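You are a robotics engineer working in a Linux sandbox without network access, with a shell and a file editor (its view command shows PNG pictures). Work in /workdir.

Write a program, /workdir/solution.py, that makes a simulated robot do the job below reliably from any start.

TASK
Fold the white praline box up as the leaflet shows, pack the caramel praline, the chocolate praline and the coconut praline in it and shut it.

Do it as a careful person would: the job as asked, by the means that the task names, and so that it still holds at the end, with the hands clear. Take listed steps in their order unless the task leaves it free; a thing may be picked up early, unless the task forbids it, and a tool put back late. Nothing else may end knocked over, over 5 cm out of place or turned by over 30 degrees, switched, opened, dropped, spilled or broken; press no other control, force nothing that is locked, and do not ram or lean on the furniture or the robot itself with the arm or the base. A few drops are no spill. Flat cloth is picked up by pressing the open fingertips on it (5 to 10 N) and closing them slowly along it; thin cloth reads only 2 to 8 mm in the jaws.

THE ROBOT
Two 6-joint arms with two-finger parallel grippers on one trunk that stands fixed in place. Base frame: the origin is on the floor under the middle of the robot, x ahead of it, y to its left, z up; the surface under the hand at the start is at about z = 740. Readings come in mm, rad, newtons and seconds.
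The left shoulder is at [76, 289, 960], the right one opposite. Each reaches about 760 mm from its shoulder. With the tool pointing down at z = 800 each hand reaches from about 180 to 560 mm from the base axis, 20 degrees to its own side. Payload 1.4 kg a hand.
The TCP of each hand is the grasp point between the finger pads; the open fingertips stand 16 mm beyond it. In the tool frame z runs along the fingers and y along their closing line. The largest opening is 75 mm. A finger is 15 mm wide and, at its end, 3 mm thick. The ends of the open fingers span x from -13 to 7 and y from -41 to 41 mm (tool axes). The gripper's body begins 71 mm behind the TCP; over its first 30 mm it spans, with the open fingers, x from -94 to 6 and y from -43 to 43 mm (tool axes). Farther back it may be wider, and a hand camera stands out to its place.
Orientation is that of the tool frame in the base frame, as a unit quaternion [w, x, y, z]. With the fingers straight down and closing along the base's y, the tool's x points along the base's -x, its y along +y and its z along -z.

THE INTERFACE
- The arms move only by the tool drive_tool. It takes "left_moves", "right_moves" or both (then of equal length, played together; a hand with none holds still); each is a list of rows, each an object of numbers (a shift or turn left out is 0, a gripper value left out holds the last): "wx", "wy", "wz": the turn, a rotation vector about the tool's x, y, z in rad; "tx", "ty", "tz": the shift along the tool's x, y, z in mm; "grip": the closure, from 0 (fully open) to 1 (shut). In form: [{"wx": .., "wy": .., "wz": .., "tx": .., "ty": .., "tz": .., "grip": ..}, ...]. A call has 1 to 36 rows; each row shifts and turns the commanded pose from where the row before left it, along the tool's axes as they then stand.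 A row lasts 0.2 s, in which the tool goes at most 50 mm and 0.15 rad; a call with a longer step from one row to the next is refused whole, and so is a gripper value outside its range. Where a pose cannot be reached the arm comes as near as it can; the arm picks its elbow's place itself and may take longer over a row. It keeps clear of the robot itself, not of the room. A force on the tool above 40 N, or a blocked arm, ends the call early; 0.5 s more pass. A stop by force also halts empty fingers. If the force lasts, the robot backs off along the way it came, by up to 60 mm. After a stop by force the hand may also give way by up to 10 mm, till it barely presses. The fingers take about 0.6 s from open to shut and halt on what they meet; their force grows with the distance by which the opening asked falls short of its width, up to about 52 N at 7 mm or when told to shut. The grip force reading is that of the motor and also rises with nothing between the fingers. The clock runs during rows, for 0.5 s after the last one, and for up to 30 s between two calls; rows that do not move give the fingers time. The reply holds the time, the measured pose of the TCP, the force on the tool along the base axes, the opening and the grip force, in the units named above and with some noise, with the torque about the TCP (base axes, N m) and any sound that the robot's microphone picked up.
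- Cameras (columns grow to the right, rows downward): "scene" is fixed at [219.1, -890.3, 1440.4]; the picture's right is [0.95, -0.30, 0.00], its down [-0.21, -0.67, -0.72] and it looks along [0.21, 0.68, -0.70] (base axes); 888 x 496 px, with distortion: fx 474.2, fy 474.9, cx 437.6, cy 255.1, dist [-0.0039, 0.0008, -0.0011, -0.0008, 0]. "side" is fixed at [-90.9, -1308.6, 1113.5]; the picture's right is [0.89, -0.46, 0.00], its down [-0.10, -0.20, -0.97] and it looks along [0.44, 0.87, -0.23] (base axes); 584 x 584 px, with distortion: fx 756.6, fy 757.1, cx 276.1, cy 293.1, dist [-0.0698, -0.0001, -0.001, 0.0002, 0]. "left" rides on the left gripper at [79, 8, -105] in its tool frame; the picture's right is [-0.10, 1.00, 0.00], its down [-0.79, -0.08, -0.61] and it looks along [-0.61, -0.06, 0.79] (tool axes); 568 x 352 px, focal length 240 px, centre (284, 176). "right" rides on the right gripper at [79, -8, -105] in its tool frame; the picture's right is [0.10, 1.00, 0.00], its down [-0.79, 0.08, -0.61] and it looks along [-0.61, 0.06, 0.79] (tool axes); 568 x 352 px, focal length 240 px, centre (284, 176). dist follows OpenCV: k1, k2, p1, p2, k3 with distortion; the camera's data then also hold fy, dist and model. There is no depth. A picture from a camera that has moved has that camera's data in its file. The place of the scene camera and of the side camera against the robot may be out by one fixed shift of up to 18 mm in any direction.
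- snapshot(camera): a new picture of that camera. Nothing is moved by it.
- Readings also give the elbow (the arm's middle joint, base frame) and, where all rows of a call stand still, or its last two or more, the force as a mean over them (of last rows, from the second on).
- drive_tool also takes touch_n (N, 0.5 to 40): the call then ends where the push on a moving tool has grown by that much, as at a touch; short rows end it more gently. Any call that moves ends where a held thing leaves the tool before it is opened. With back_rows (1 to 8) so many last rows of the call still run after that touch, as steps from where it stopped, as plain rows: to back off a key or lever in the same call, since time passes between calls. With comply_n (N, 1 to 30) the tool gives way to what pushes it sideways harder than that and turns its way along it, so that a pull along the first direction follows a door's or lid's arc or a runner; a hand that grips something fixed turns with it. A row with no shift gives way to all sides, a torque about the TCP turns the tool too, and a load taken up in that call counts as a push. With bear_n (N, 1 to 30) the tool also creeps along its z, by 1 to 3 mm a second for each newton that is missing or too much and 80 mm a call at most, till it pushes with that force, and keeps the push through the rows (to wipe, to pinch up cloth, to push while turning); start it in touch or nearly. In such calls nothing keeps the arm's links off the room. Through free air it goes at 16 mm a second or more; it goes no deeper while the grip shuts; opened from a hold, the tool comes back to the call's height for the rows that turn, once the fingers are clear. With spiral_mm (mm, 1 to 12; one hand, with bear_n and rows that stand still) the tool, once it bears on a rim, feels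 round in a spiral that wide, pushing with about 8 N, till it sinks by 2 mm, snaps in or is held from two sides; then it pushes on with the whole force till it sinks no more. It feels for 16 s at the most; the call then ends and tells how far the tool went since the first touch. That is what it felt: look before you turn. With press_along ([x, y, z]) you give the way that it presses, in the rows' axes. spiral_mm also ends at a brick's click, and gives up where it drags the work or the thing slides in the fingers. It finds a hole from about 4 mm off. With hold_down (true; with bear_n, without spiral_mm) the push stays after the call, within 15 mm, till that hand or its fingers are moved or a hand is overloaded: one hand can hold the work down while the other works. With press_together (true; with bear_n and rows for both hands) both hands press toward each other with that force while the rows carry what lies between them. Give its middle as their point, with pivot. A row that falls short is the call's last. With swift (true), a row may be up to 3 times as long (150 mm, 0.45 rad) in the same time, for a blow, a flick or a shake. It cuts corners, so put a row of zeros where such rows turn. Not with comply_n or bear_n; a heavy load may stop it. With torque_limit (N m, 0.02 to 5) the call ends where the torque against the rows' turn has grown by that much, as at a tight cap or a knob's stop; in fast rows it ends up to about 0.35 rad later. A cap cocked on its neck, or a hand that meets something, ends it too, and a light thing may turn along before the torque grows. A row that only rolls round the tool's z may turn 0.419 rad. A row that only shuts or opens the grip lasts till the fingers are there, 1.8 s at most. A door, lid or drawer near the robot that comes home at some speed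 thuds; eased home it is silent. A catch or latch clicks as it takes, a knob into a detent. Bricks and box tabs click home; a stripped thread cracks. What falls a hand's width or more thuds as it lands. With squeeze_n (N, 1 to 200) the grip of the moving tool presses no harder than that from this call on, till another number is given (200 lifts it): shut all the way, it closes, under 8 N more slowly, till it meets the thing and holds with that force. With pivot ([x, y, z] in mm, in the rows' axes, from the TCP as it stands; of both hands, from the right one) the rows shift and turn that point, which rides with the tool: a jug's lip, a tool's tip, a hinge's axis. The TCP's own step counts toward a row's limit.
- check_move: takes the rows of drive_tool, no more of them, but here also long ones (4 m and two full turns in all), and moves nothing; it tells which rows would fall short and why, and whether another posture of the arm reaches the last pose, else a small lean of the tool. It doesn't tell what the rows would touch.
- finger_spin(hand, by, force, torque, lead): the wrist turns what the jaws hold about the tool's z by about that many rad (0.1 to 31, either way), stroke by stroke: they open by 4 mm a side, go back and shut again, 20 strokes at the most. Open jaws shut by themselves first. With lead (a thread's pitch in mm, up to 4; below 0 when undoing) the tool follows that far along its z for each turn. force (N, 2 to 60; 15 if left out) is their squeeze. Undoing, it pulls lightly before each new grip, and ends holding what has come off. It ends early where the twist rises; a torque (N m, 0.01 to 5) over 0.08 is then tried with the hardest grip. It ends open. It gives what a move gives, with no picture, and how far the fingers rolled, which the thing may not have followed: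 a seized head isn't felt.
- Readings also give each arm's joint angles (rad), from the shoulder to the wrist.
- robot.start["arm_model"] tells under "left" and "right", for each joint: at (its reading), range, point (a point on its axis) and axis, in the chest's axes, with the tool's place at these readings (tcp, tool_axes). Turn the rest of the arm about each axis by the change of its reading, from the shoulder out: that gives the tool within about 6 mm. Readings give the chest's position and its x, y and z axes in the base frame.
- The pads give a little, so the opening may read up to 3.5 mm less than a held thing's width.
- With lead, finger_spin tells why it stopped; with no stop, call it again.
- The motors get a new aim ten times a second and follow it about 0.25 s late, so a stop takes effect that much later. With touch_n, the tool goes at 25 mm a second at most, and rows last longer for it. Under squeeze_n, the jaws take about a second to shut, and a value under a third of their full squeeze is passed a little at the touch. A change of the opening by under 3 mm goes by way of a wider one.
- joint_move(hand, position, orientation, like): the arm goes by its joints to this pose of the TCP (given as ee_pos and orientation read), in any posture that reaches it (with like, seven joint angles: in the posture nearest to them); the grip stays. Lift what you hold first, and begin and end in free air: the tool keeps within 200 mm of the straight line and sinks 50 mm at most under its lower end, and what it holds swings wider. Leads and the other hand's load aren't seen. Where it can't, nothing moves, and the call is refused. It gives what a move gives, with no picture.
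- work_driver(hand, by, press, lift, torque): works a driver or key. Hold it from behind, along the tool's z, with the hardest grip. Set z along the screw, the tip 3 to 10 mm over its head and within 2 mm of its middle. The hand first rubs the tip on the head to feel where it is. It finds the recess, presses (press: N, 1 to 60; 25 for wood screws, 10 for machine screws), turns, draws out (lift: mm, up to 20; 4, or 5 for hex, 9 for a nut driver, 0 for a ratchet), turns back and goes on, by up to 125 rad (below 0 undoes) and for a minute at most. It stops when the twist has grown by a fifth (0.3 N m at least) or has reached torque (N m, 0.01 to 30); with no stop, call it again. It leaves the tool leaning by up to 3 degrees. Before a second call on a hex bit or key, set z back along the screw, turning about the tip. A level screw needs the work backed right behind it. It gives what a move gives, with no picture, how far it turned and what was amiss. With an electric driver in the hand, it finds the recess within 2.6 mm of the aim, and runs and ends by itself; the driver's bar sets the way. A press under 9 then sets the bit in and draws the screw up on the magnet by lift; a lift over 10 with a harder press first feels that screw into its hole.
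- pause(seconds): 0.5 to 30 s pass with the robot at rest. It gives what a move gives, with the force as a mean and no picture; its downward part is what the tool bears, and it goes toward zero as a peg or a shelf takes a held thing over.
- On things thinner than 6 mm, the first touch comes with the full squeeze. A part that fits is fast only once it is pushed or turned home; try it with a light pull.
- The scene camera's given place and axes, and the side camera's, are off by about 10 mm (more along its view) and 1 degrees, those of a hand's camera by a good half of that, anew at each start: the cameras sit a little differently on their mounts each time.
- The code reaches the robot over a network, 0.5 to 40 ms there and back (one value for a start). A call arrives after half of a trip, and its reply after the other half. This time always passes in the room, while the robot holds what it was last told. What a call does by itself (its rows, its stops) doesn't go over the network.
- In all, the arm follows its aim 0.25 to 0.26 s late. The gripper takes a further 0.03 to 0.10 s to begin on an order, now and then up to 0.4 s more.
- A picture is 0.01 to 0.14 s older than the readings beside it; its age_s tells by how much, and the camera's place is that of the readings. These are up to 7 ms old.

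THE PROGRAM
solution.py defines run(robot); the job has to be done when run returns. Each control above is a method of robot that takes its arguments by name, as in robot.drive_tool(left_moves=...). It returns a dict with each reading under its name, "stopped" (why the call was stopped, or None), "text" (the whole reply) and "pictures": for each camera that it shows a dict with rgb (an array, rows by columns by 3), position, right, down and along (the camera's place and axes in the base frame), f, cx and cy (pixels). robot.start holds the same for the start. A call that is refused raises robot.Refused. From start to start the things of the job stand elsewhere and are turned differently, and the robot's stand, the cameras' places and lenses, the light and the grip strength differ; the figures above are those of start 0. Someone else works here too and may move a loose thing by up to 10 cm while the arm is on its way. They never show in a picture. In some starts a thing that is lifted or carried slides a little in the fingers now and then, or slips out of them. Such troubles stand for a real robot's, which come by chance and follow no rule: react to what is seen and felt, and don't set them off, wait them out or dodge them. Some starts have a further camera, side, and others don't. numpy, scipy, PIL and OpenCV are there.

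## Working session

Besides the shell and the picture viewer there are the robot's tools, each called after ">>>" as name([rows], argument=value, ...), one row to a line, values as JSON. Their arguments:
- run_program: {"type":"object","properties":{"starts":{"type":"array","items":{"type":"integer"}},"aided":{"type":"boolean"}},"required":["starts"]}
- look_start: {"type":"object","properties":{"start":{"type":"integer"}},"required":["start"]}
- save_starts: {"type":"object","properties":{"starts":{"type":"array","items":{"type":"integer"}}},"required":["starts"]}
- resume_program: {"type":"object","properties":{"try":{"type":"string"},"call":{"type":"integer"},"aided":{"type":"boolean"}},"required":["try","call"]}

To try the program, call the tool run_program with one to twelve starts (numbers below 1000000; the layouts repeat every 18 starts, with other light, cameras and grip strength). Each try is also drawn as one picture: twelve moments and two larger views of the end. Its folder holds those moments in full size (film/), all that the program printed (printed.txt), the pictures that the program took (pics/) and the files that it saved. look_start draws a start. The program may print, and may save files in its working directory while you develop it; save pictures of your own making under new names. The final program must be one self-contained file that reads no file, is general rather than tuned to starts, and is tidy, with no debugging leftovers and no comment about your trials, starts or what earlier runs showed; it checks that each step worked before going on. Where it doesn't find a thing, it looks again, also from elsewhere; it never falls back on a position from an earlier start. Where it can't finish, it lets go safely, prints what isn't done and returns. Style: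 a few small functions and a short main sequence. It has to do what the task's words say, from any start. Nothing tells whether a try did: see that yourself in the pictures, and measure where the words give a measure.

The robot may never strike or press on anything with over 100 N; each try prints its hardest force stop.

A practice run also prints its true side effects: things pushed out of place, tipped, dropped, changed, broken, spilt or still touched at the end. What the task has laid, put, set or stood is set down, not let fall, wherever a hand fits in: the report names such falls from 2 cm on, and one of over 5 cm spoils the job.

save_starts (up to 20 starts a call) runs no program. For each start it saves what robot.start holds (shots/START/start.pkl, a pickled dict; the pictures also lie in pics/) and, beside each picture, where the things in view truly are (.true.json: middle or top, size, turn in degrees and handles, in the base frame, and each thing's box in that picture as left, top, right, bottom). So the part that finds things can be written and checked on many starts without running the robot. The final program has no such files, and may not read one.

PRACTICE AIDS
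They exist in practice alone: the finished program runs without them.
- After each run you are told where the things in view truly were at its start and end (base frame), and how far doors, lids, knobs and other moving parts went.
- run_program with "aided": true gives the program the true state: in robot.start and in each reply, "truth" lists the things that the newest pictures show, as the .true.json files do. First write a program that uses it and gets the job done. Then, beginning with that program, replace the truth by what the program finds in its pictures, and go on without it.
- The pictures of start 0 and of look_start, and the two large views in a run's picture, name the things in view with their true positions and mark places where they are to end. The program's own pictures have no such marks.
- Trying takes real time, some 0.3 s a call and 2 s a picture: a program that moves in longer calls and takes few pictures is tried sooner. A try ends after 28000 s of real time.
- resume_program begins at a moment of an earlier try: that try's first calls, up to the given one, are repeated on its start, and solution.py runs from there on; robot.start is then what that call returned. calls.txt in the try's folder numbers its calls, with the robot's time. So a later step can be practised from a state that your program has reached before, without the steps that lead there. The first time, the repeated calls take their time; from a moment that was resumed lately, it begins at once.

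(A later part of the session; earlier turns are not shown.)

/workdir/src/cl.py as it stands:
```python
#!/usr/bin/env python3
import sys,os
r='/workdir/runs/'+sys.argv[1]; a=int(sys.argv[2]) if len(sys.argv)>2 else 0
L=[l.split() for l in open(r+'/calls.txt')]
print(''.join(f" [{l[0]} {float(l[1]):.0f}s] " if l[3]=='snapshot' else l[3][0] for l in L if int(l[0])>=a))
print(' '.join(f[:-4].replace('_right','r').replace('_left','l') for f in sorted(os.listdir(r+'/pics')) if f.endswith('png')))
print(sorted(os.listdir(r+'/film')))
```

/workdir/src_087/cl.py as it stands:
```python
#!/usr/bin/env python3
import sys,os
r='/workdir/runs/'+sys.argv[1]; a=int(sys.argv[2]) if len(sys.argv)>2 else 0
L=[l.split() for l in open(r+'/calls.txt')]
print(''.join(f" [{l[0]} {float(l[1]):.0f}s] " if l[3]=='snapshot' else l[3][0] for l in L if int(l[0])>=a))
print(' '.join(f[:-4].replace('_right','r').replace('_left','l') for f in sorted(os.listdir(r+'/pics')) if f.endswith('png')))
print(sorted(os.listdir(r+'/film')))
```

```bash
cd /workdir/src; cat p4_task.py p5_run.py
```

```text
# ---------------------------------------------------------------- folding

class Section:
    """The upright plane across a crease in which a hand works, its jaws closing across the crease.

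    x runs outward from the crease and z up from it; roll leans the hand inward.
    """

    def __init__(self, hinge, outer, lean=0):
        self.hinge, self.outer, self.lean = hinge, outer, lean
        self.axes = turn(x=lean) @ turn(z=90 * outer) @ DOWN

    def shifted(self, x, z):
        return Section(self.hinge @ pose([x, 0, z]), self.outer, self.lean)

    def at(self, x, z, roll, gap=None, down=0, inward=0):
        force = self.hinge[:3, :3] @ turn(x=self.lean / 3) @ [-inward, 0, -down]
        return Step(self.hinge @ pose([x, 0, z], turn(y=-roll) @ self.axes), gap, force)

    def place(self, arm, finger=0):
        return carry(inv(self.hinge) @ arm.now(), [0, finger * arm.opening() / 2, 0])[[0, 2]]

    def roll_limit(self, arm, rolls):
        reached = rolls[0]
        for roll in rolls[1:]:
            if not arm.reaches(self.at(*((32, 45) if roll < 10 else (-20 * sin(roll), 15)), roll).pose, 0.04):
                break
            reached = roll
        return reached


Stance = namedtuple("Stance", "merit section least_roll most_roll")


def stance_for(arm, box, name):
    """The way to stand over a crease that leaves the hand the most roll. From the inner wall it rolls in between the ears."""
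    stances = []
    for lean, along, outer in [(0, 28, 1)] if name == "inner wall" else product((0, -10, 10), (0, -25, 25, -50, 50), (-1, 1)):
        section, awkward = Section(box.hinge(name) @ pose([0, along, 0]), outer, lean), abs(along) / 20 + abs(lean) / 2
        if all(stance.merit < -awkward for stance in stances):
            least, most = section.roll_limit(arm, range(8, -17, -4)), section.roll_limit(arm, range(18, 49, 3))
            stances.append(Stance(min(most - 45, most / 2 - 24) - 3 * max(least + 12, 0) - awkward, section, least, most))
    return max(stances, key=lambda stance: stance.merit)


def prise(arm, section, width, angle, top):
    """Pins the card at a flat flap's crease, squeezes the flap's edge and rolls it up off the table."""
    inner, width = -section.outer, width * cos(angle + 4)
    arm.approach(section.at(width / 2, 12 + angle, -3).pose, width + 14, 75)
    arm.move([section.at(-7, 0.5, -3), section.at(-7, 0.5, -3, down=10), section.at(-7, 0.5, -3.2, None, 21, 4.5),
              section.at(0, 0.5, -3.8, width - 2, 21, 4.5)], 22, finger=inner)
    on_outer_finger = -section.hinge[:3, 1] @ arm.reply[arm.name + "_moment"]
    arm.move([section.at(0, 0.5, np.clip(1.8 * on_outer_finger - 3.4, -3.7, -2.7), None, 21, 4.5)], finger=inner)
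    if arm.shut(16, inner) < width - 6:
        raise Failed("the flap's edge is not held")
    arm.move([section.at(1, 1.5, roll, None, min(21, 26 - roll / 4), 5 - roll / 5) for roll in (20, top)], spin=15, finger=inner)
    arm.wait(3)
    arm.move([section.at(1, 1.5, top - 8, arm.gap + 4, 2), section.at(1, 10, top - 14),
              section.at(-2, 24, top - 22, width + 14), section.at(-2, 80, 5)], 70, finger=inner)


def take_flap(arm, section, width, angle, least_roll):
    """Slips one finger under a raised flap and shuts, which stands it up between the pads.

    Gives how far the fingertips are from the crease.
    """
    roll = max(least_roll, angle - 90)
    across, along = np.array([cos(roll), sin(roll)]), np.array([-sin(roll), cos(roll)])
    flap = np.array([cos(angle), sin(angle)])
    for radius in range(14, int(width)):
        inner = radius * flap + [0, 2]
        gap = (width * flap - inner) @ across
        if (inner + gap * across)[1] > 0.5:
            break
    middle, depth = inner + gap / 2 * across, (width * flap - inner) @ along
    arm.approach(section.at(*middle + (depth + 12) * along, roll).pose, max(gap + 16, 32), 75)
    arm.move([section.at(*middle, roll)], 50)
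    arm.move([section.at(*middle, roll, gap, 2), section.at(*(width - depth) * along, roll, 0, 6)], 25)
    if not 1 < arm.shut() < 12:
        raise Failed("the flap is not between the fingers")
    return np.clip(section.place(arm)[1] / cos(roll), 10, width - 5)


def bend_flap(arm, section, radius, roll):
    """Leans a held flap inward and lets it go."""
    arm.move([section.at(-radius * sin(angle), radius * cos(angle), angle, down=9) for angle in np.linspace(0, roll, 4)])
    arm.wait(4)
    arm.move([section.at(0, radius, 0, down=3), section.at(0, radius, 0, 60)])
    arm.withdraw(75)


def press_over(arm, section, width, angle, fold):
    """Pins the card inside an upright flap with one finger and presses the flap over with the other."""
    def pressing(fold, radius):
        x, z = radius * cos(fold) - pin, radius * sin(fold)
        roll = np.degrees(np.arctan2(z, x))
        return section.at(pin, 2, roll, np.hypot(x, z), min(7.2 / sin(roll), 19))

    pin, inner = max(-58, width * cos(angle) - 70), -section.outer
    top = next((roll for roll in range(36, 24, -3) if arm.reaches(section.at(pin + 18, 8, roll + 4).pose)), 24)
    arm.approach(section.at(pin + 43, 55, 0).pose, 75, 75)
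    arm.move([section.at(pin + 5, 36, 0), section.at(pin, 12, 0)], 50, finger=inner)
    arm.settle()
    arm.move([section.at(pin, 2, 0), section.at(pin, 2, 2, down=14)], 30, finger=inner)
    steps = [pressing(*place) for place in zip(np.linspace(90 + top, fold, 4), np.linspace(1, 0.94, 4) * -pin * sin(top))]
    arm.move(steps, 10, 12, inner)
    arm.wait(6)
    arm.move([section.at(pin, 2, 25, 50, 12), section.at(pin, 2, 10, 72, 6), section.at(pin, 2, 10)], 15, finger=inner)
    arm.move([section.at(-15, 70, 3)])


@contextmanager
def recovering(arm, gap=0):
    """Lets go and draws back if the enclosed moves fail, so that they can be tried again."""
    try:
        yield
    except Failed as trouble:
        print("Trying again:", trouble)
        arm.let_go(gap)


def angles_below(cell, name, least, tries, place):
    """Yields a crease's angle for as long as it is seen to be too small. Keeps the box at its place meanwhile."""
    shift_box(cell, place)
    for tried in range(tries + 1):
        angle = cell.look(cell.right, name)[name]
        if angle >= least - tried / 4:
            return
        if not lies_at(cell.box, place, 30):
            shift_box(cell, place)
        elif tried < tries:
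            yield max(angle, 0)
    raise Failed(f"the {name} stays at {angle:.0f} degrees")


def fold_flap(cell, name, least, wanted, place):
    """Folds a flap that lies on the table far over, so that it springs back to the wanted angle."""
    arm, width, over = cell.right, PANELS[name].width, (wanted + 3) / 0.6
    for angle in angles_below(cell, name, least, 20, place):
        _, section, least_roll, most_roll = stance_for(arm, cell.box, name)
        with recovering(arm):
            if angle < 29 + 0.4 * least_roll:
                prise(arm, section, width, angle, min(most_roll, 42))
                cell.box[name] += 13
            elif angle < 64 or name == "inner wall":
                bend_flap(arm, section, take_flap(arm, section, width, angle, least_roll), min(over - 90, most_roll))
                cell.box[name], over = min(wanted, 78), over + 4 * (wanted < 64)
            else:
                press_over(arm, section, width, angle, np.clip(over, 150, 172))
                cell.box[name], over = wanted, over + 4


def way_round(box, goal):
    """The places on the box's way. It draws back to turn, so that its corners swing clear of what lies ahead."""
    swing = abs(goal["heading"] - box["heading"])
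    back = goal["y"] - swing
    return Box(box, y=np.clip(back, box["y"] - 1.4 * swing, box["y"])), Box(goal, y=back), goal


def shift_box(cell, goal, within=14):
    """Slides the box over the table by a raised side. A side that springs back pushes the box off the fingers."""
    arm, box = cell.right, cell.box
    for tried in range(8):
        side = "near side" if box["near side"] > 20 and (box["far side"] < 20 or box["x"] > 450) else "far side"
        if lies_at(box, goal, within) and not tried or lies_at(cell.look(arm, *[side][:int(box[side] < 70)]), goal, 11 + 2 * tried):
            return
        _, section, least, _ = stance_for(arm, box, side)
        with recovering(arm):
            radius = take_flap(arm, section, PANELS[side].width, box[side], least)
            held, beyond = (section.at(out, radius + 1, 0).pose for out in (0, 25 * cos(np.clip(box[side], 46, 90))))
            arm.move([Step(held)] + [Step(arm.leaning(place.frame() @ inv(box.frame()) @ beyond, 0.01))
                                     for place in way_round(box, goal)], 80, 20)
            arm.move([Step(arm.aim, 44)], 60)
            box.update({key: goal[key] for key in PLACE}, **{side: max(box[side], 45)})
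            arm.withdraw(85)
    raise Failed("the box does not slide")


def on_box(box, point, heading, lean):
    """A hand's pose at a point of the box, with its camera and its lean toward the heading."""
    return box.frame() @ pose(point, turn(z=heading) @ turn(y=lean) @ DOWN)


@contextmanager
def held_down(arm, spot, gap, newtons):
    arm.approach(pose(15 * UP) @ spot, gap, 85)
    arm.move([Step(spot), Step(spot, force=newtons * (spot[:3, 2] - 2 * UP) / 3)], 50)
    yield
    lift_off(arm)


def lift_off(arm):
    if arm.aim[2, 3] < TABLE + 80:
        arm.move([Step(arm.aim)])
        arm.withdraw(90)


def twist_ear(arm, box, name, folded):
    """Takes an ear from above and twists it round its upright crease."""
    panel = PANELS[name]
    end, side = np.sign(panel.hinge)
    corner = box.frame() @ pose([*panel.hinge, 29], turn(z=panel.heading))
    axes = turn(y=-22) @ turn(z=180) @ DOWN if side > 0 else DOWN

    def holding(angle):
        return corner @ pose(axes=turn(z=-end * side * angle)) @ pose([40, 0, 0], axes)

    first = next((angle for angle in range(int(box[name]), folded, 3) if arm.reaches(holding(angle), 0.08)), 90)
    start = pose(carry(box.frame(name) @ CREASES[name], [40, 28 * end * side, 0]), holding(first)[:3, :3])
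    arm.approach(pose(34 * UP) @ start, 36, 75)
    arm.move([Step(start), Step(holding(first), 3)], 60)
    if not 1 < arm.shut() < 7:
        raise Failed(f"the {name} is not between the fingers")
    arm.move([Step(holding(angle)) for angle in np.linspace(first, folded, 10)], spin=38)
    arm.wait(5)
    arm.move([Step(holding(angle)) for angle in np.linspace(folded, 90, 4)], spin=38)
    arm.move([Step(arm.aim, 30)])
    arm.withdraw(85)


def clear_of_trunk(arm, box):
    """How far out the box must lie for this hand's camera to pass the trunk when it holds the front wall."""
    holding = front_section(Box(box, x=WORK_X, y=BOTH_HANDS_Y, heading=90)).at(-15, 25, 0).pose
    camera = carry(arm.order(arm.solve(holding)[0], -14 * UP), HAND_CORNERS[-1])
    return WORK_X + np.clip(186 - camera[0], 0, 35)


def fold_sides(cell):
    """A flap is prised up with its crease on the table, so the box is shifted to suit each."""
    easier = max(("far side", "near side"), key=lambda side: stance_for(cell.right, cell.box, side).merit)
    fold_flap(cell, easier, 23, 28, cell.box)
    place = cell.free_place(WORK_X - 5, WORK_Y, 70)
    shift_box(cell, place)
    cell.right.park()
    cell.calibrate(cell.left, [(cell.box["x"] + x, cell.box["y"] + y, *rest) for x, y, *rest in LEFT_STANDS])
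    cell.left.park()
    cell.work_x = clear_of_trunk(cell.left, cell.box)
    ck("calibrated")
    fold_flap(cell, "far side", 76, 81, place)
    ck("far side")
    fold_flap(cell, "near side", 76, 81, cell.free_place(cell.clear_of_edge(108, 440), WORK_Y))


def fold_ears(cell):
    """The left hand holds the blank down while the right turns the ears in."""
    left, right, box = cell.left, cell.right, cell.box
    place = cell.free_place(cell.clear_of_edge(85), WORK_Y)
    for name in ("far front ear", "far back ear", "near front ear", "near back ear"):
        other_side = -np.sign(PANELS[name].hinge[1])
        for _ in angles_below(cell, name, 76, 5, place):
            right.park()
            with recovering(left), held_down(left, on_box(box, [191, 69 * other_side, CARD], 12 + 29 * other_side, 35), 10, 11):
                with recovering(right):
                    twist_ear(right, box, name, 150)
                    box[name] = 87
                right.park()
            left.park()


# the front wall's angle, and the outer fingertip's radius on it, its distance from it and its push
RAISE = [(15, 46, 7, 2.3), (30, 45, 4, 2.9), (45, 44, 2, 3.4), (62, 43, 1.5, 3.6), (77, 42, 1.5, 3.6), (90, 42, 1.5, 3.6)]
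# the inner fingertip's place, the hand's roll, the gap, the force down and the share of the push that the wall still needs
ROLL_DOWN = [(-37, 77, -42, 52, 0, 1), (-37, 57, -21, 41.5, 2, 0.8), (-36, 45, -6, 38, 10, 0.5),
             (-33, 35, -2, 35, 14, 0.2), (-23, 28, 2, 26, 12, 0), (-9, 22, 0, 12, 9, 0)]
LOCKED_SQUARE = dict.fromkeys(("front wall", "wall top", "inner wall", "near side", "far side", "near front ear", "far front ear"), 90)


def front_section(box):
    return Section(box.hinge("front wall") @ pose([0, 42, 0]), 1, -28)


def lift_front(arm, section, box):
    """Lifts the front wall a little by the inner wall, so that a finger gets under it."""
    def holding(wall, roll, *rest):
        return section.at(*reach_out((56.8, wall), (radius, 90 + roll)), roll, *rest)

    crease = section.shifted(*reach_out((56.8, box["front wall"])))
    radius = take_flap(arm, crease, PANELS["inner wall"].width, box["front wall"] + box["inner wall"], -16)
    arm.move([holding(15, 0, None, -2), holding(40, 19, None, -2)], 40)
    arm.wait(2)
    arm.move([holding(20, 6), holding(20, 6, 30), section.at(50, 95, 0)], 70)
    box["front wall"] = 16


def raise_front(arm, section, angle):
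    """The outer finger pushes the front wall up till it stands square. Gives the push that this takes, less for a creased wall."""
    def behind(wall, radius, off, push=0, away=(0, 0)):
        x, z = np.maximum(reach_out((radius, wall), (off, wall - 90)), 0.5) + away
        return section.at(x, z, -45, None, -push * cos(wall), push * sin(wall))

    start = angle, 47, np.interp(angle, (15, 45), (16, 13))
    arm.approach(behind(*start, away=(14, 66)).pose, 75, 125)
    arm.move([behind(*start, away=(5.3, 0))], 35, finger=1)
    places = [(*place, push * (1 if angle < 40 else 0.55)) for *place, push in RAISE if place[0] >= min(angle, 90)]
    arm.move([behind(*place) for place in places], 30, finger=1)
    *square, push = places[-1]
    while (lag := section.place(arm, 1)[0] - 1.5) > 1.5 and push < 7:
        push += min(0.3 + 0.12 * lag, 1.5)
        arm.move([behind(*square, push)], finger=1)
    return push


def roll_down(arm, section, push):
    """The inner finger rolls the inner wall down. That takes time, since it must draw the sides upright by their ears."""
    steps = [section.at(*place, share * push) for *place, share in ROLL_DOWN]
    arm.move(steps[:2], 25, finger=-1)
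    for step, (_, height, *_) in zip(steps[2:], ROLL_DOWN[2:]):
        arm.move([step], 3, finger=-1)
        for _ in range(6):
            if section.place(arm, -1)[1] > height + 8:
                arm.wait(5)
    if not 6 < arm.shut(30) < 24 or section.place(arm)[1] > 42:
        raise Failed("the double wall is not between the fingers")


def press_home(left, right, box):
    """The right hand presses on top of the pinched double wall till the tabs click into their slots."""
    lift_off(right)
    behind, wall = on_box(box, [-45, -50, 90], 30, -26), (inv(box.frame()) @ left.now())[0, 3]
    right.travel(behind)
    for beyond, newtons in ((3, 29), (4, 26), (8, 27), (-2, 27)):
        with recovering(right), held_down(right, on_box(box, [wall + beyond, -56, 47], 30, -26), 0, newtons):
            for squeeze in (5, 10, 5, 10, 5, 10):
                if left.clicks + right.clicks < 2:
                    left.move([Step(left.aim, left.gap + 3.5)])
                    left.shut(squeeze)
        if left.clicks + right.clicks:
            break
    right.travel(behind)
    left.let_go(62)


def front_stands(cell):
    """Whether the double wall is seen to stay folded."""
    sprung = Box(cell.box)
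    cell.box.update(LOCKED_SQUARE)
    with suppress(Failed):
        if cell.look(cell.right, "front wall")["front wall"] > 80:
            cell.box.update(LOCKED_SQUARE)
            return True
    cell.box.update(sprung)
    return False


def level_top(arm, box):
    """A slanting pinch on the locked wall's inner corner, rolled inward, sets its top level."""
    section, corner = front_section(box), (-6, 42)
    clear = section.at(*corner + reach_out((35, 57)), -33)
    arm.approach(clear.pose, 44)
    arm.move([section.at(*corner, -33), section.at(*corner, -33, 22)], 50)
    arm.shut()
    arm.move([section.at(*corner, -33, None, 13, 4)])
    arm.wait(4)
    arm.move([section.at(*corner, -18, None, 13, 3)], spin=10)
    arm.wait(3)
    arm.move([section.at(*corner, -18), section.at(*corner, -33, 44), clear], 50)
    arm.park()


def base_held(arm, box):
    return held_down(arm, on_box(box, [-40, 6, CARD], 180, 33), 30, 17)


def fold_front(cell):
    """With its top creased, the left hand folds the front wall up and over while the right holds the base down."""
    left, right, box = cell.left, cell.right, cell.box
    fold_flap(cell, "inner wall", 66, 82, Box(box))
    place, left.clicks, right.clicks = cell.free_place(cell.clear_of_edge(70), BOTH_HANDS_Y - 30, 15), 0, 0
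    ck("inner wall creased")
    for _ in range(8):
        shift_box(cell, Box(place, x=place["x"] + 3 * (left.trunk_front - Arm.trunk_front)), 18)
        with recovering(right), base_held(right, box), recovering(left, 62):
            if cell.look(left, "front wall")["front wall"] < 10:
                lift_front(left, front_section(box), box)
                if cell.look(left, "front wall")["front wall"] < 10:
                    raise Failed("the front wall lies too low for a finger")
            section = front_section(box)
            push = raise_front(left, section, box["front wall"])
            box["front wall"] = max(box["front wall"], 52)
            roll_down(left, section, push)
            box["wall top"] = max(box["wall top"], 35)
            ck("rolled")
            press_home(left, right, box)
        left.park()
        if box["wall top"] > 30 and front_stands(cell) and left.clicks + right.clicks:
            ck("locked")
            with recovering(right), base_held(right, box), recovering(left, 62):
                level_top(left, box)
            ck("levelled")
            return
    raise Failed("the inner wall's tabs do not click home")


def fold_lid_flaps(cell):
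    """The far wing comes last, since the hand reaches across it for the tuck flap.

    That flap is left short of square, so that it will press on the front wall and hold the lid.
    """
    x = cell.clear_of_edge(70)
    off_the_edge = np.clip((cell.edge + 125 - x) / 4.6, 0, 13)
    fold_flap(cell, "near wing", 90, 95, cell.free_place(x, BOTH_HANDS_Y, heading=90 + off_the_edge))
    ck("near wing")
    place = cell.free_place(WORK_X, BOTH_HANDS_Y, 30)
    fold_flap(cell, "tuck flap", 51, 55, place)
    ck("tuck flap")
    fold_flap(cell, "far wing", 90, 95, place)
    ck("far wing")


# ---------------------------------------------------------------- packing

SPOTS = {"caramel": (-33, 36), "chocolate": (40, -36), "coconut": (42, 38)}
CARRY_HEIGHT = TABLE + 75


def grip_pose(arm, point, least_lean, others):
    """A pose for a praline at this point, and its lean. The jaws stay level and clear of the other pralines."""
    out = point - arm.points[0]
    for lean in range(least_lean, 60, 3):
        grips = [pose(point, turn(z=np.degrees(np.arctan2(out[1], out[0])) + swing) @ turn(y=-lean) @ turn(z=180) @ DOWN)
                 for swing in (0, 15, -15, 30, -30, 45, -45)]
        grips = [grip for grip in grips if all(arm.reaches(step.pose, 0.03) for step in way_down(grip))]
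        if grips:
            return max(grips, key=lambda grip: min([55] + [norm(carry(grip, [0, y, 0]) - other)
                                                          for y in (-40, 40) for other in others])), lean
    raise Failed(f"the {arm.name} hand cannot reach {point.round()}")


def way_down(grip):
    """The steps from carrying height down to a grip."""
    rise = CARRY_HEIGHT - grip[2, 3]
    return [Step(pose(shift) @ grip) for shift in ([*-0.6 * rise * grip[:2, 2], rise], 20 * UP, 0 * UP)]


def in_box(box, point):
    return abs(carry(inv(box.frame()), point)[:2]).max() < 85


def move_holding(arm, steps, speed):
    if not 38 < arm.opening() < 60:
        raise Failed("the praline is not in the fingers")
    arm.move(steps, speed)


def set_down(arm, place):
    above, close, there = way_down(place)
    move_holding(arm, [above], 150)
    move_holding(arm, [close, there], 60)
    arm.move([Step(place, force=-2 * UP)])
    arm.move([Step(place, 66), close, above], 70)


def transfer(cell, name, target):
    """Picks a praline up and sets it down at the target, or back where it was if the hand cannot get there.

    A steeply leaning hand sees too little for a last look.
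    """
    arm, point = cell.left, cell.find(name)
    others = [other for key, other in cell.pralines.items() if key != name]
    low = np.r_[point[:2], target[2] if in_box(cell.box, point) else point[2] - 3.5]
    grip, lean = grip_pose(arm, low, grip_pose(arm, target, 0, others)[1], others)
    place, _ = grip_pose(arm, target, min(lean, 24), others)
    above, close, there = way_down(grip)
    arm.travel(above.pose, 75)
    if lean < 28 and norm(arm.view().pralines().get(name, point) - point) > 12:
        raise Failed(f"the {name} praline has been moved")
    arm.move([close, there, Step(grip, 60)], 70)
    arm.shut(12)
    move_holding(arm, [close, above], 70)
    try:
        set_down(arm, place)
    except Failed:
        arm.withdraw(75)
        set_down(arm, grip)
        raise
    cell.pralines[name] = target
    arm.withdraw(120)


def pack(cell):
    """A praline that slips is picked up from where it lands and set down at its spot."""
    cell.right.park()
    for name, spot in SPOTS.items():
        for _ in range(6):
            target = carry(cell.look(cell.left).frame(), [*spot, CARD + 4])
            with recovering(cell.left):
                transfer(cell, name, target)
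                if norm((cell.find(name) - target)[:2]) < 25:
                    break
        else:
            if not in_box(cell.box, cell.find(name)):
                raise Failed(f"the {name} praline is not in the box")


# ---------------------------------------------------------------- shutting

# the lid's angle, the fingertip's radius on it and the hand's roll
PUSH_OVER = [(10, 160, -25), (20, 145, -25), (30, 130, -28), (40, 115, -31), (50, 105, -34), (60, 100, -37), (68, 100, -40)]


def on_lid(wall, lid, radius, off=0):
    """A point by the lid's outer face, in the back wall's section."""
    return reach_out((50, wall), (radius, wall + lid), (off, wall + lid - 90))


def back_up(arm, box):
    """Sets the fingertips against the front wall, so that the box cannot slide away."""
    front = Section(box.hinge("front wall"), 1)
    arm.approach(front.at(22, 34, -40).pose, 0, 110)
    arm.move([front.at(5, 28, -40)], 40)


def hold_side(arm, box):
    """Grips the near side and bears down on it, so that the box cannot tip."""
    side = Section(box.hinge("near side") @ pose([0, -12, 0]), -1, 27)
    arm.approach(side.at(0, 66, 0).pose, 32, 110)
    arm.move([side.at(0, 28, 0), side.at(0, 28, 0, 3)], 50)
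    if not 1 < arm.shut() < 8:
        raise Failed("the near side is not between the fingers")
    arm.move([side.at(0, 28, 0, down=5)])


def lift_lid(arm, box):
    """Raises the lid by its tuck flap, so that it stays off the table. Pulled taut, it folds at the back wall's foot."""
    def holding(angle, pull=1.5):
        short = np.interp(angle, (0, 30), (0, 28))
        x, z = on_lid(angle, 0, 192.5 + radius * sin(short), -radius * cos(short))
        return section.at(x, z, angle - short, None, -pull * sin(angle), -pull * cos(angle))

    section, flap = Section(box.hinge("back wall"), -1, 24), box.hinge("back wall")
    flap[:3, 3] = np.maximum(box.hinge("tuck flap")[:3, 3], [-np.inf, -np.inf, TABLE + 3.5])
    slope = min(box["back wall"] + box["lid"] + box["tuck flap"], 90)
    radius = take_flap(arm, Section(flap, -1, 24), PANELS["tuck flap"].width, slope, -12) + 2
    angles = [angle for angle in range(0, 77, 4) if angle < 60 or arm.reaches(holding(angle).pose)]
    arm.move([holding(angle) for angle in angles])
    arm.wait(4)
    arm.move([holding(angle, 0) for angle in angles[::-1] if angle >= 32])
    arm.move([Step(arm.aim, 60), Step(arm.leaning(arm.aim @ pose([0, 0, -45])))])
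    box.update({"back wall": 27, "lid": 0})


def swing_lid(arm, box):
    """Pushes the raised lid over from behind till its wings are between the sides."""
    section, wall, lid = Section(box.hinge("back wall"), -1, 14), box["back wall"], box["lid"]
    if wall + lid < 80:
        corner = on_lid(wall, lid, 194)
        arm.travel(arm.leaning(section.at(*corner + [50, 80], -10).pose), 0)
        arm.move([section.at(*corner + [35, -25], -25)])
        arm.move([section.at(*on_lid(angle, lid, 194) + [-6, -25], -25) for angle in np.linspace(wall, 88 - lid, 8)], 80)
    else:
        arm.travel(arm.leaning(section.at(*on_lid(wall, lid, 130, 60), -30).pose), 0)
    arm.move([section.at(*on_lid(90, angle, radius, 3), roll) for angle, radius, roll in PUSH_OVER
              if angle >= min(wall + lid - 90, 68)], 70)


def tuck_in(left, right, box):
    """One left finger holds the lid down while the other folds the tuck flap in behind the front wall."""
    front, back = Section(box.hinge("front wall"), 1), Section(box.hinge("back wall"), -1, 14)

    def touches(rise, tuck=90):
        return [[-205, 50] + reach_out((192.5, rise), (length, angle), (2, angle + 90)) for length, angle in ((-17, rise), (28, rise - tuck))]

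    def fork(rise, tuck, push=0):
        on_top, on_flap = touches(rise, tuck)
        x, z = on_flap - on_top
        return front.at(*on_top, np.degrees(np.arctan2(z, x)), np.hypot(x, z), 0, push)

    free = np.clip(box["tuck flap"], 45, 70)
    left.move([front.at(50, 40, -40), front.at(50, 120, -30), Step(left.leaning(front.at(-15, 160, -21).pose), 42)])
    left.move([fork(17, free)], 50, finger=-1)
    right.move([back.at(-85, 120, -40), back.at(25, 85, -35), back.at(18, 36, -30)])
    right.move([back.at(4, 36, -30, inward=1.5)], 30)
    left.move([fork(17, tuck, push) for tuck, push in zip(np.linspace(free, 104, 4), (2, 3, 4, 4))], 20, 15, -1)
    left.move([fork(9, 100, 4)], 25, 15, -1)
    ck("tucked")
    left.move([front.at(*touches(8)[0], -25), front.at(*touches(4)[0], -20, down=1)], 25, finger=-1)
    left.move([front.at(-30, 85, -22), front.at(-40, 75, -22, 0)], 60)
    left.move([front.at(-40, 52, -22, down=2), front.at(-40, 49, -22, down=7)], 25)
    left.wait(6)
    left.move([front.at(-40, 52, -22), front.at(-30, 90, -25)], 60)
    right.move([back.at(30, 45, -30), back.at(50, 110, -20)])


def shut_lid(cell):
    left, right, box = cell.left, cell.right, cell.box
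    for _ in range(6):
        left.park()
        cell.look(right, "back wall", "lid")
        if box["back wall"] + box["lid"] > 174:
            return
        with recovering(left, 30), recovering(right, 30):
            if box["back wall"] < 13:
                hold_side(left, box)
                lift_lid(right, cell.look(right, "tuck flap"))
                ck("lid lifted")
            else:
                back_up(left, box)
                swing_lid(right, box)
                tuck_in(left, right, box)
                box.update({"back wall": 90, "lid": 90})
        left.let_go(30, 120)
    raise Failed("the lid does not stay shut")


STEPS = {"find the blank": Cell.survey, "fold the sides up": fold_sides, "turn the ears in": fold_ears,
         "fold and lock the front wall": fold_front, "fold the lid's wings and tuck flap": fold_lid_flaps,
         "pack the pralines": pack, "shut the lid": shut_lid}


def run(robot):
    cell, undone = Cell(robot), list(STEPS)
    try:
        while undone:
            STEPS[undone[0]](cell)
            undone.pop(0)
        print("The box is folded, packed and shut.")
    except (Failed, ValueError, robot.Refused) as trouble:
        print(f"Stopped: {trouble}. Not done: {'; '.join(undone)}.")
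    for arm in (cell.left, cell.right):
        with suppress(Failed, robot.Refused):
            arm.let_go(62)
            arm.park()
```

View /workdir/runs/088_start410/film.png

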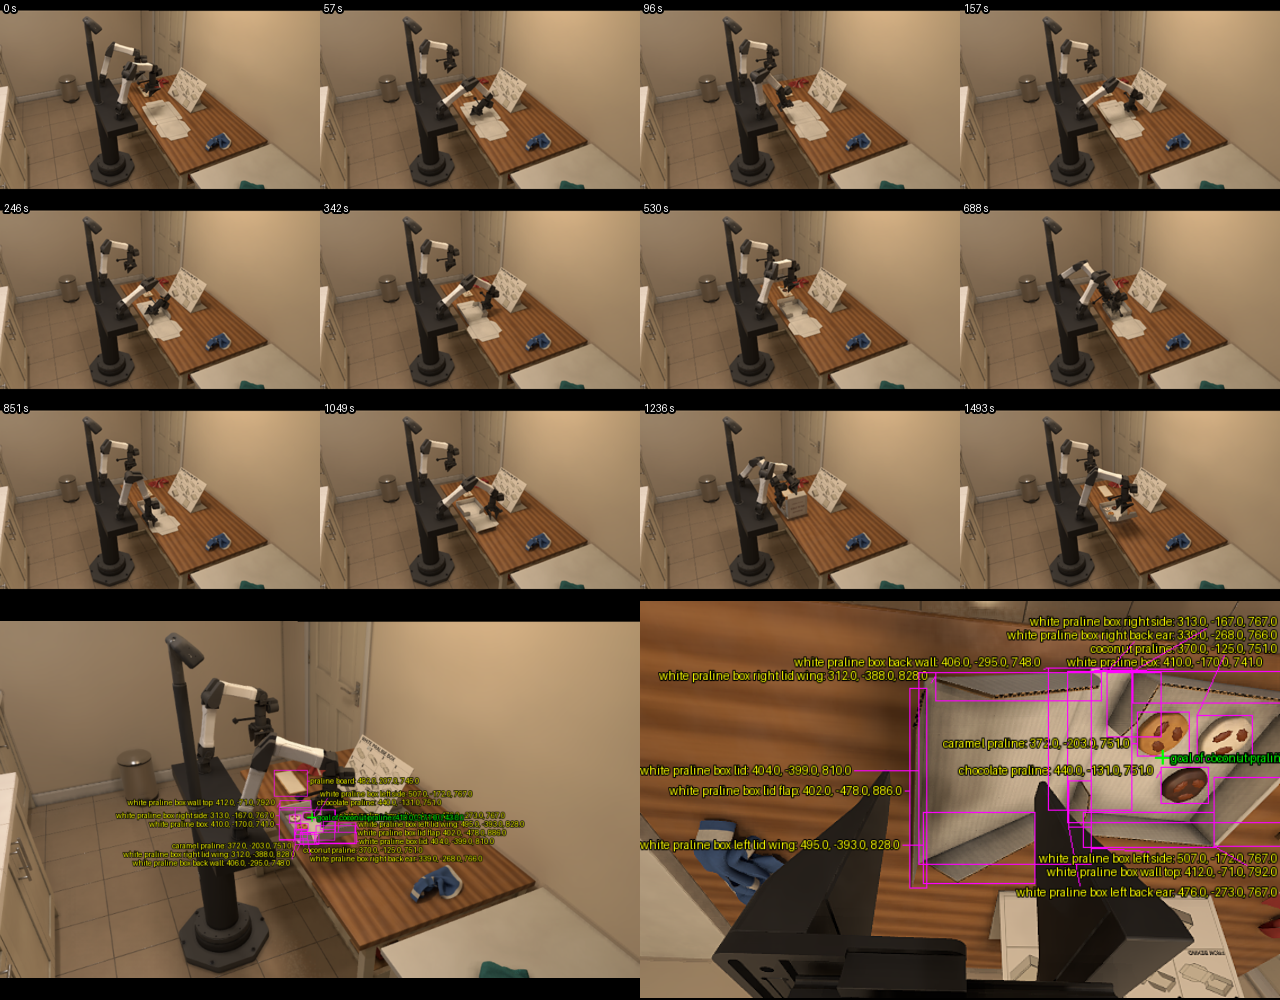

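```bash
cd /workdir/src; ./cl.py 088_start410 780 | cut -c1-220 | tail -70; ls /workdir/runs/088_start410/pics | tail -40; ls /workdir/runs/088_start410/ /workdir/runs/088_start410/film; cat rp.py
```

```text
dddddpddddjjdp [794 1349s] jp [797 1354s] jddddjp [805 1366s] jdddddpddddjjdp [821 1395s] jp [824 1399s] jddddjp [832 1411s] jdddddpddddjjdp [848 1441s] jp [851 1445s] jddddjp [859 1457s] jp [862 1460s] jp [865 1462s] jd
000l 000r 000_scene 000_side 004r 008r 011r 015r 018r 021r 025r 028r 032r 035r 039r 055r 071r 074r 086r 101r 106l 109l 112l 115l 119l 122l 125l 130r 145r 159r 162r 177r 180r 195r 198r 222r 225r 248r 251r 264r 267r 290r 2
['00_0s.png', '01_57s.png', '02_96s.png', '03_157s.png', '04_246s.png', '05_342s.png', '06_530s.png', '07_688s.png', '08_851s.png', '09_1049s.png', '10_1236s.png', '11_1493s.png']
772_right.json
772_right.png
780_right.json
780_right.png
797_right.json
797_right.png
800_right.json
800_right.png
808_right.json
808_right.png
811_right.json
811_right.png
828_right.json
828_right.png
831_right.json
831_right.png
839_right.json
839_right.png
855_right.json
855_right.png
858_right.json
858_right.png
866_right.json
866_right.png
883_right.json
883_right.png
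886_right.json
886_right.png
894_right.json
894_right.png
910_right.json
910_right.png
914_right.json
914_right.png
922_right.json
922_right.png
925_right.json
925_right.png
928_right.json
928_right.png
/workdir/runs/088_start410/:
calls.txt
film
film.png
pics
printed.txt
solution.py

/workdir/runs/088_start410/film:
00_0s.png
01_57s.png
02_96s.png
03_157s.png
04_246s.png
05_342s.png
06_530s.png
07_688s.png
08_851s.png
09_1049s.png
10_1236s.png
11_1493s.png
import sys,pickle,json,os
exec(''.join(open('/workdir/src/'+f).read() for f in('p1_arm.py','p2_box.py','p3_see.py','p4_task.py')))
class R:
    def __init__(s,n): s.start=pickle.load(open(f'/workdir/shots/{n}/start.pkl','rb'))
class Run:
    def __init__(s,run):
        s.r='/workdir/runs/'+run; s.cell=Cell(R(run.split('start')[1]))
        s.ns={h:[int(f[:-len(h)-5]) for f in sorted(os.listdir(s.r+'/pics')) if f.endswith(h+'.png')][1:] for h in('left','right')}
    def view(s,h,n):
        a=getattr(s.cell,h); j=json.load(open(f'{s.r}/pics/{n:03d}_{h}.json')); j['rgb']=cv2.imread(f'{s.r}/pics/{n:03d}_{h}.png')[...,::-1]
        cam=pose(j['position'],rotation(rotvec(np.transpose([j[k] for k in('right','down','along')]))))
        b,a.base=a.base,np.eye(4); q=a.solve(cam@inv(a.given_mount))[0]; a.base=b
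        return View(j,q,a.true_pose(q)@a.mount)
    def cal(s):
        f=s.r+'/rcal.pkl'; a=s.cell.right
        if not os.path.exists(f):
            vs=[s.view('right',n) for n in s.ns['right'][:10]]
            b=a.calibrate(Box(dict.fromkeys(CREASES,0.0),x=WORK_X,y=WORK_Y,heading=90),False,vs); pickle.dump((dict(b),a.flaws),open(f,'wb'))
        b,fl=pickle.load(open(f,'rb')); a.assume(fl); return Box(b)
def show(b,*k): return ' '.join(f'{x}={b[x]:.1f}' for x in (*PLACE,*k))
```

>>> save_starts(starts=[410])

```text
shots/410: start.pkl, pics/000_scene.true.json, pics/000_right.true.json, pics/000_left.true.json, pics/000_side.true.json
```

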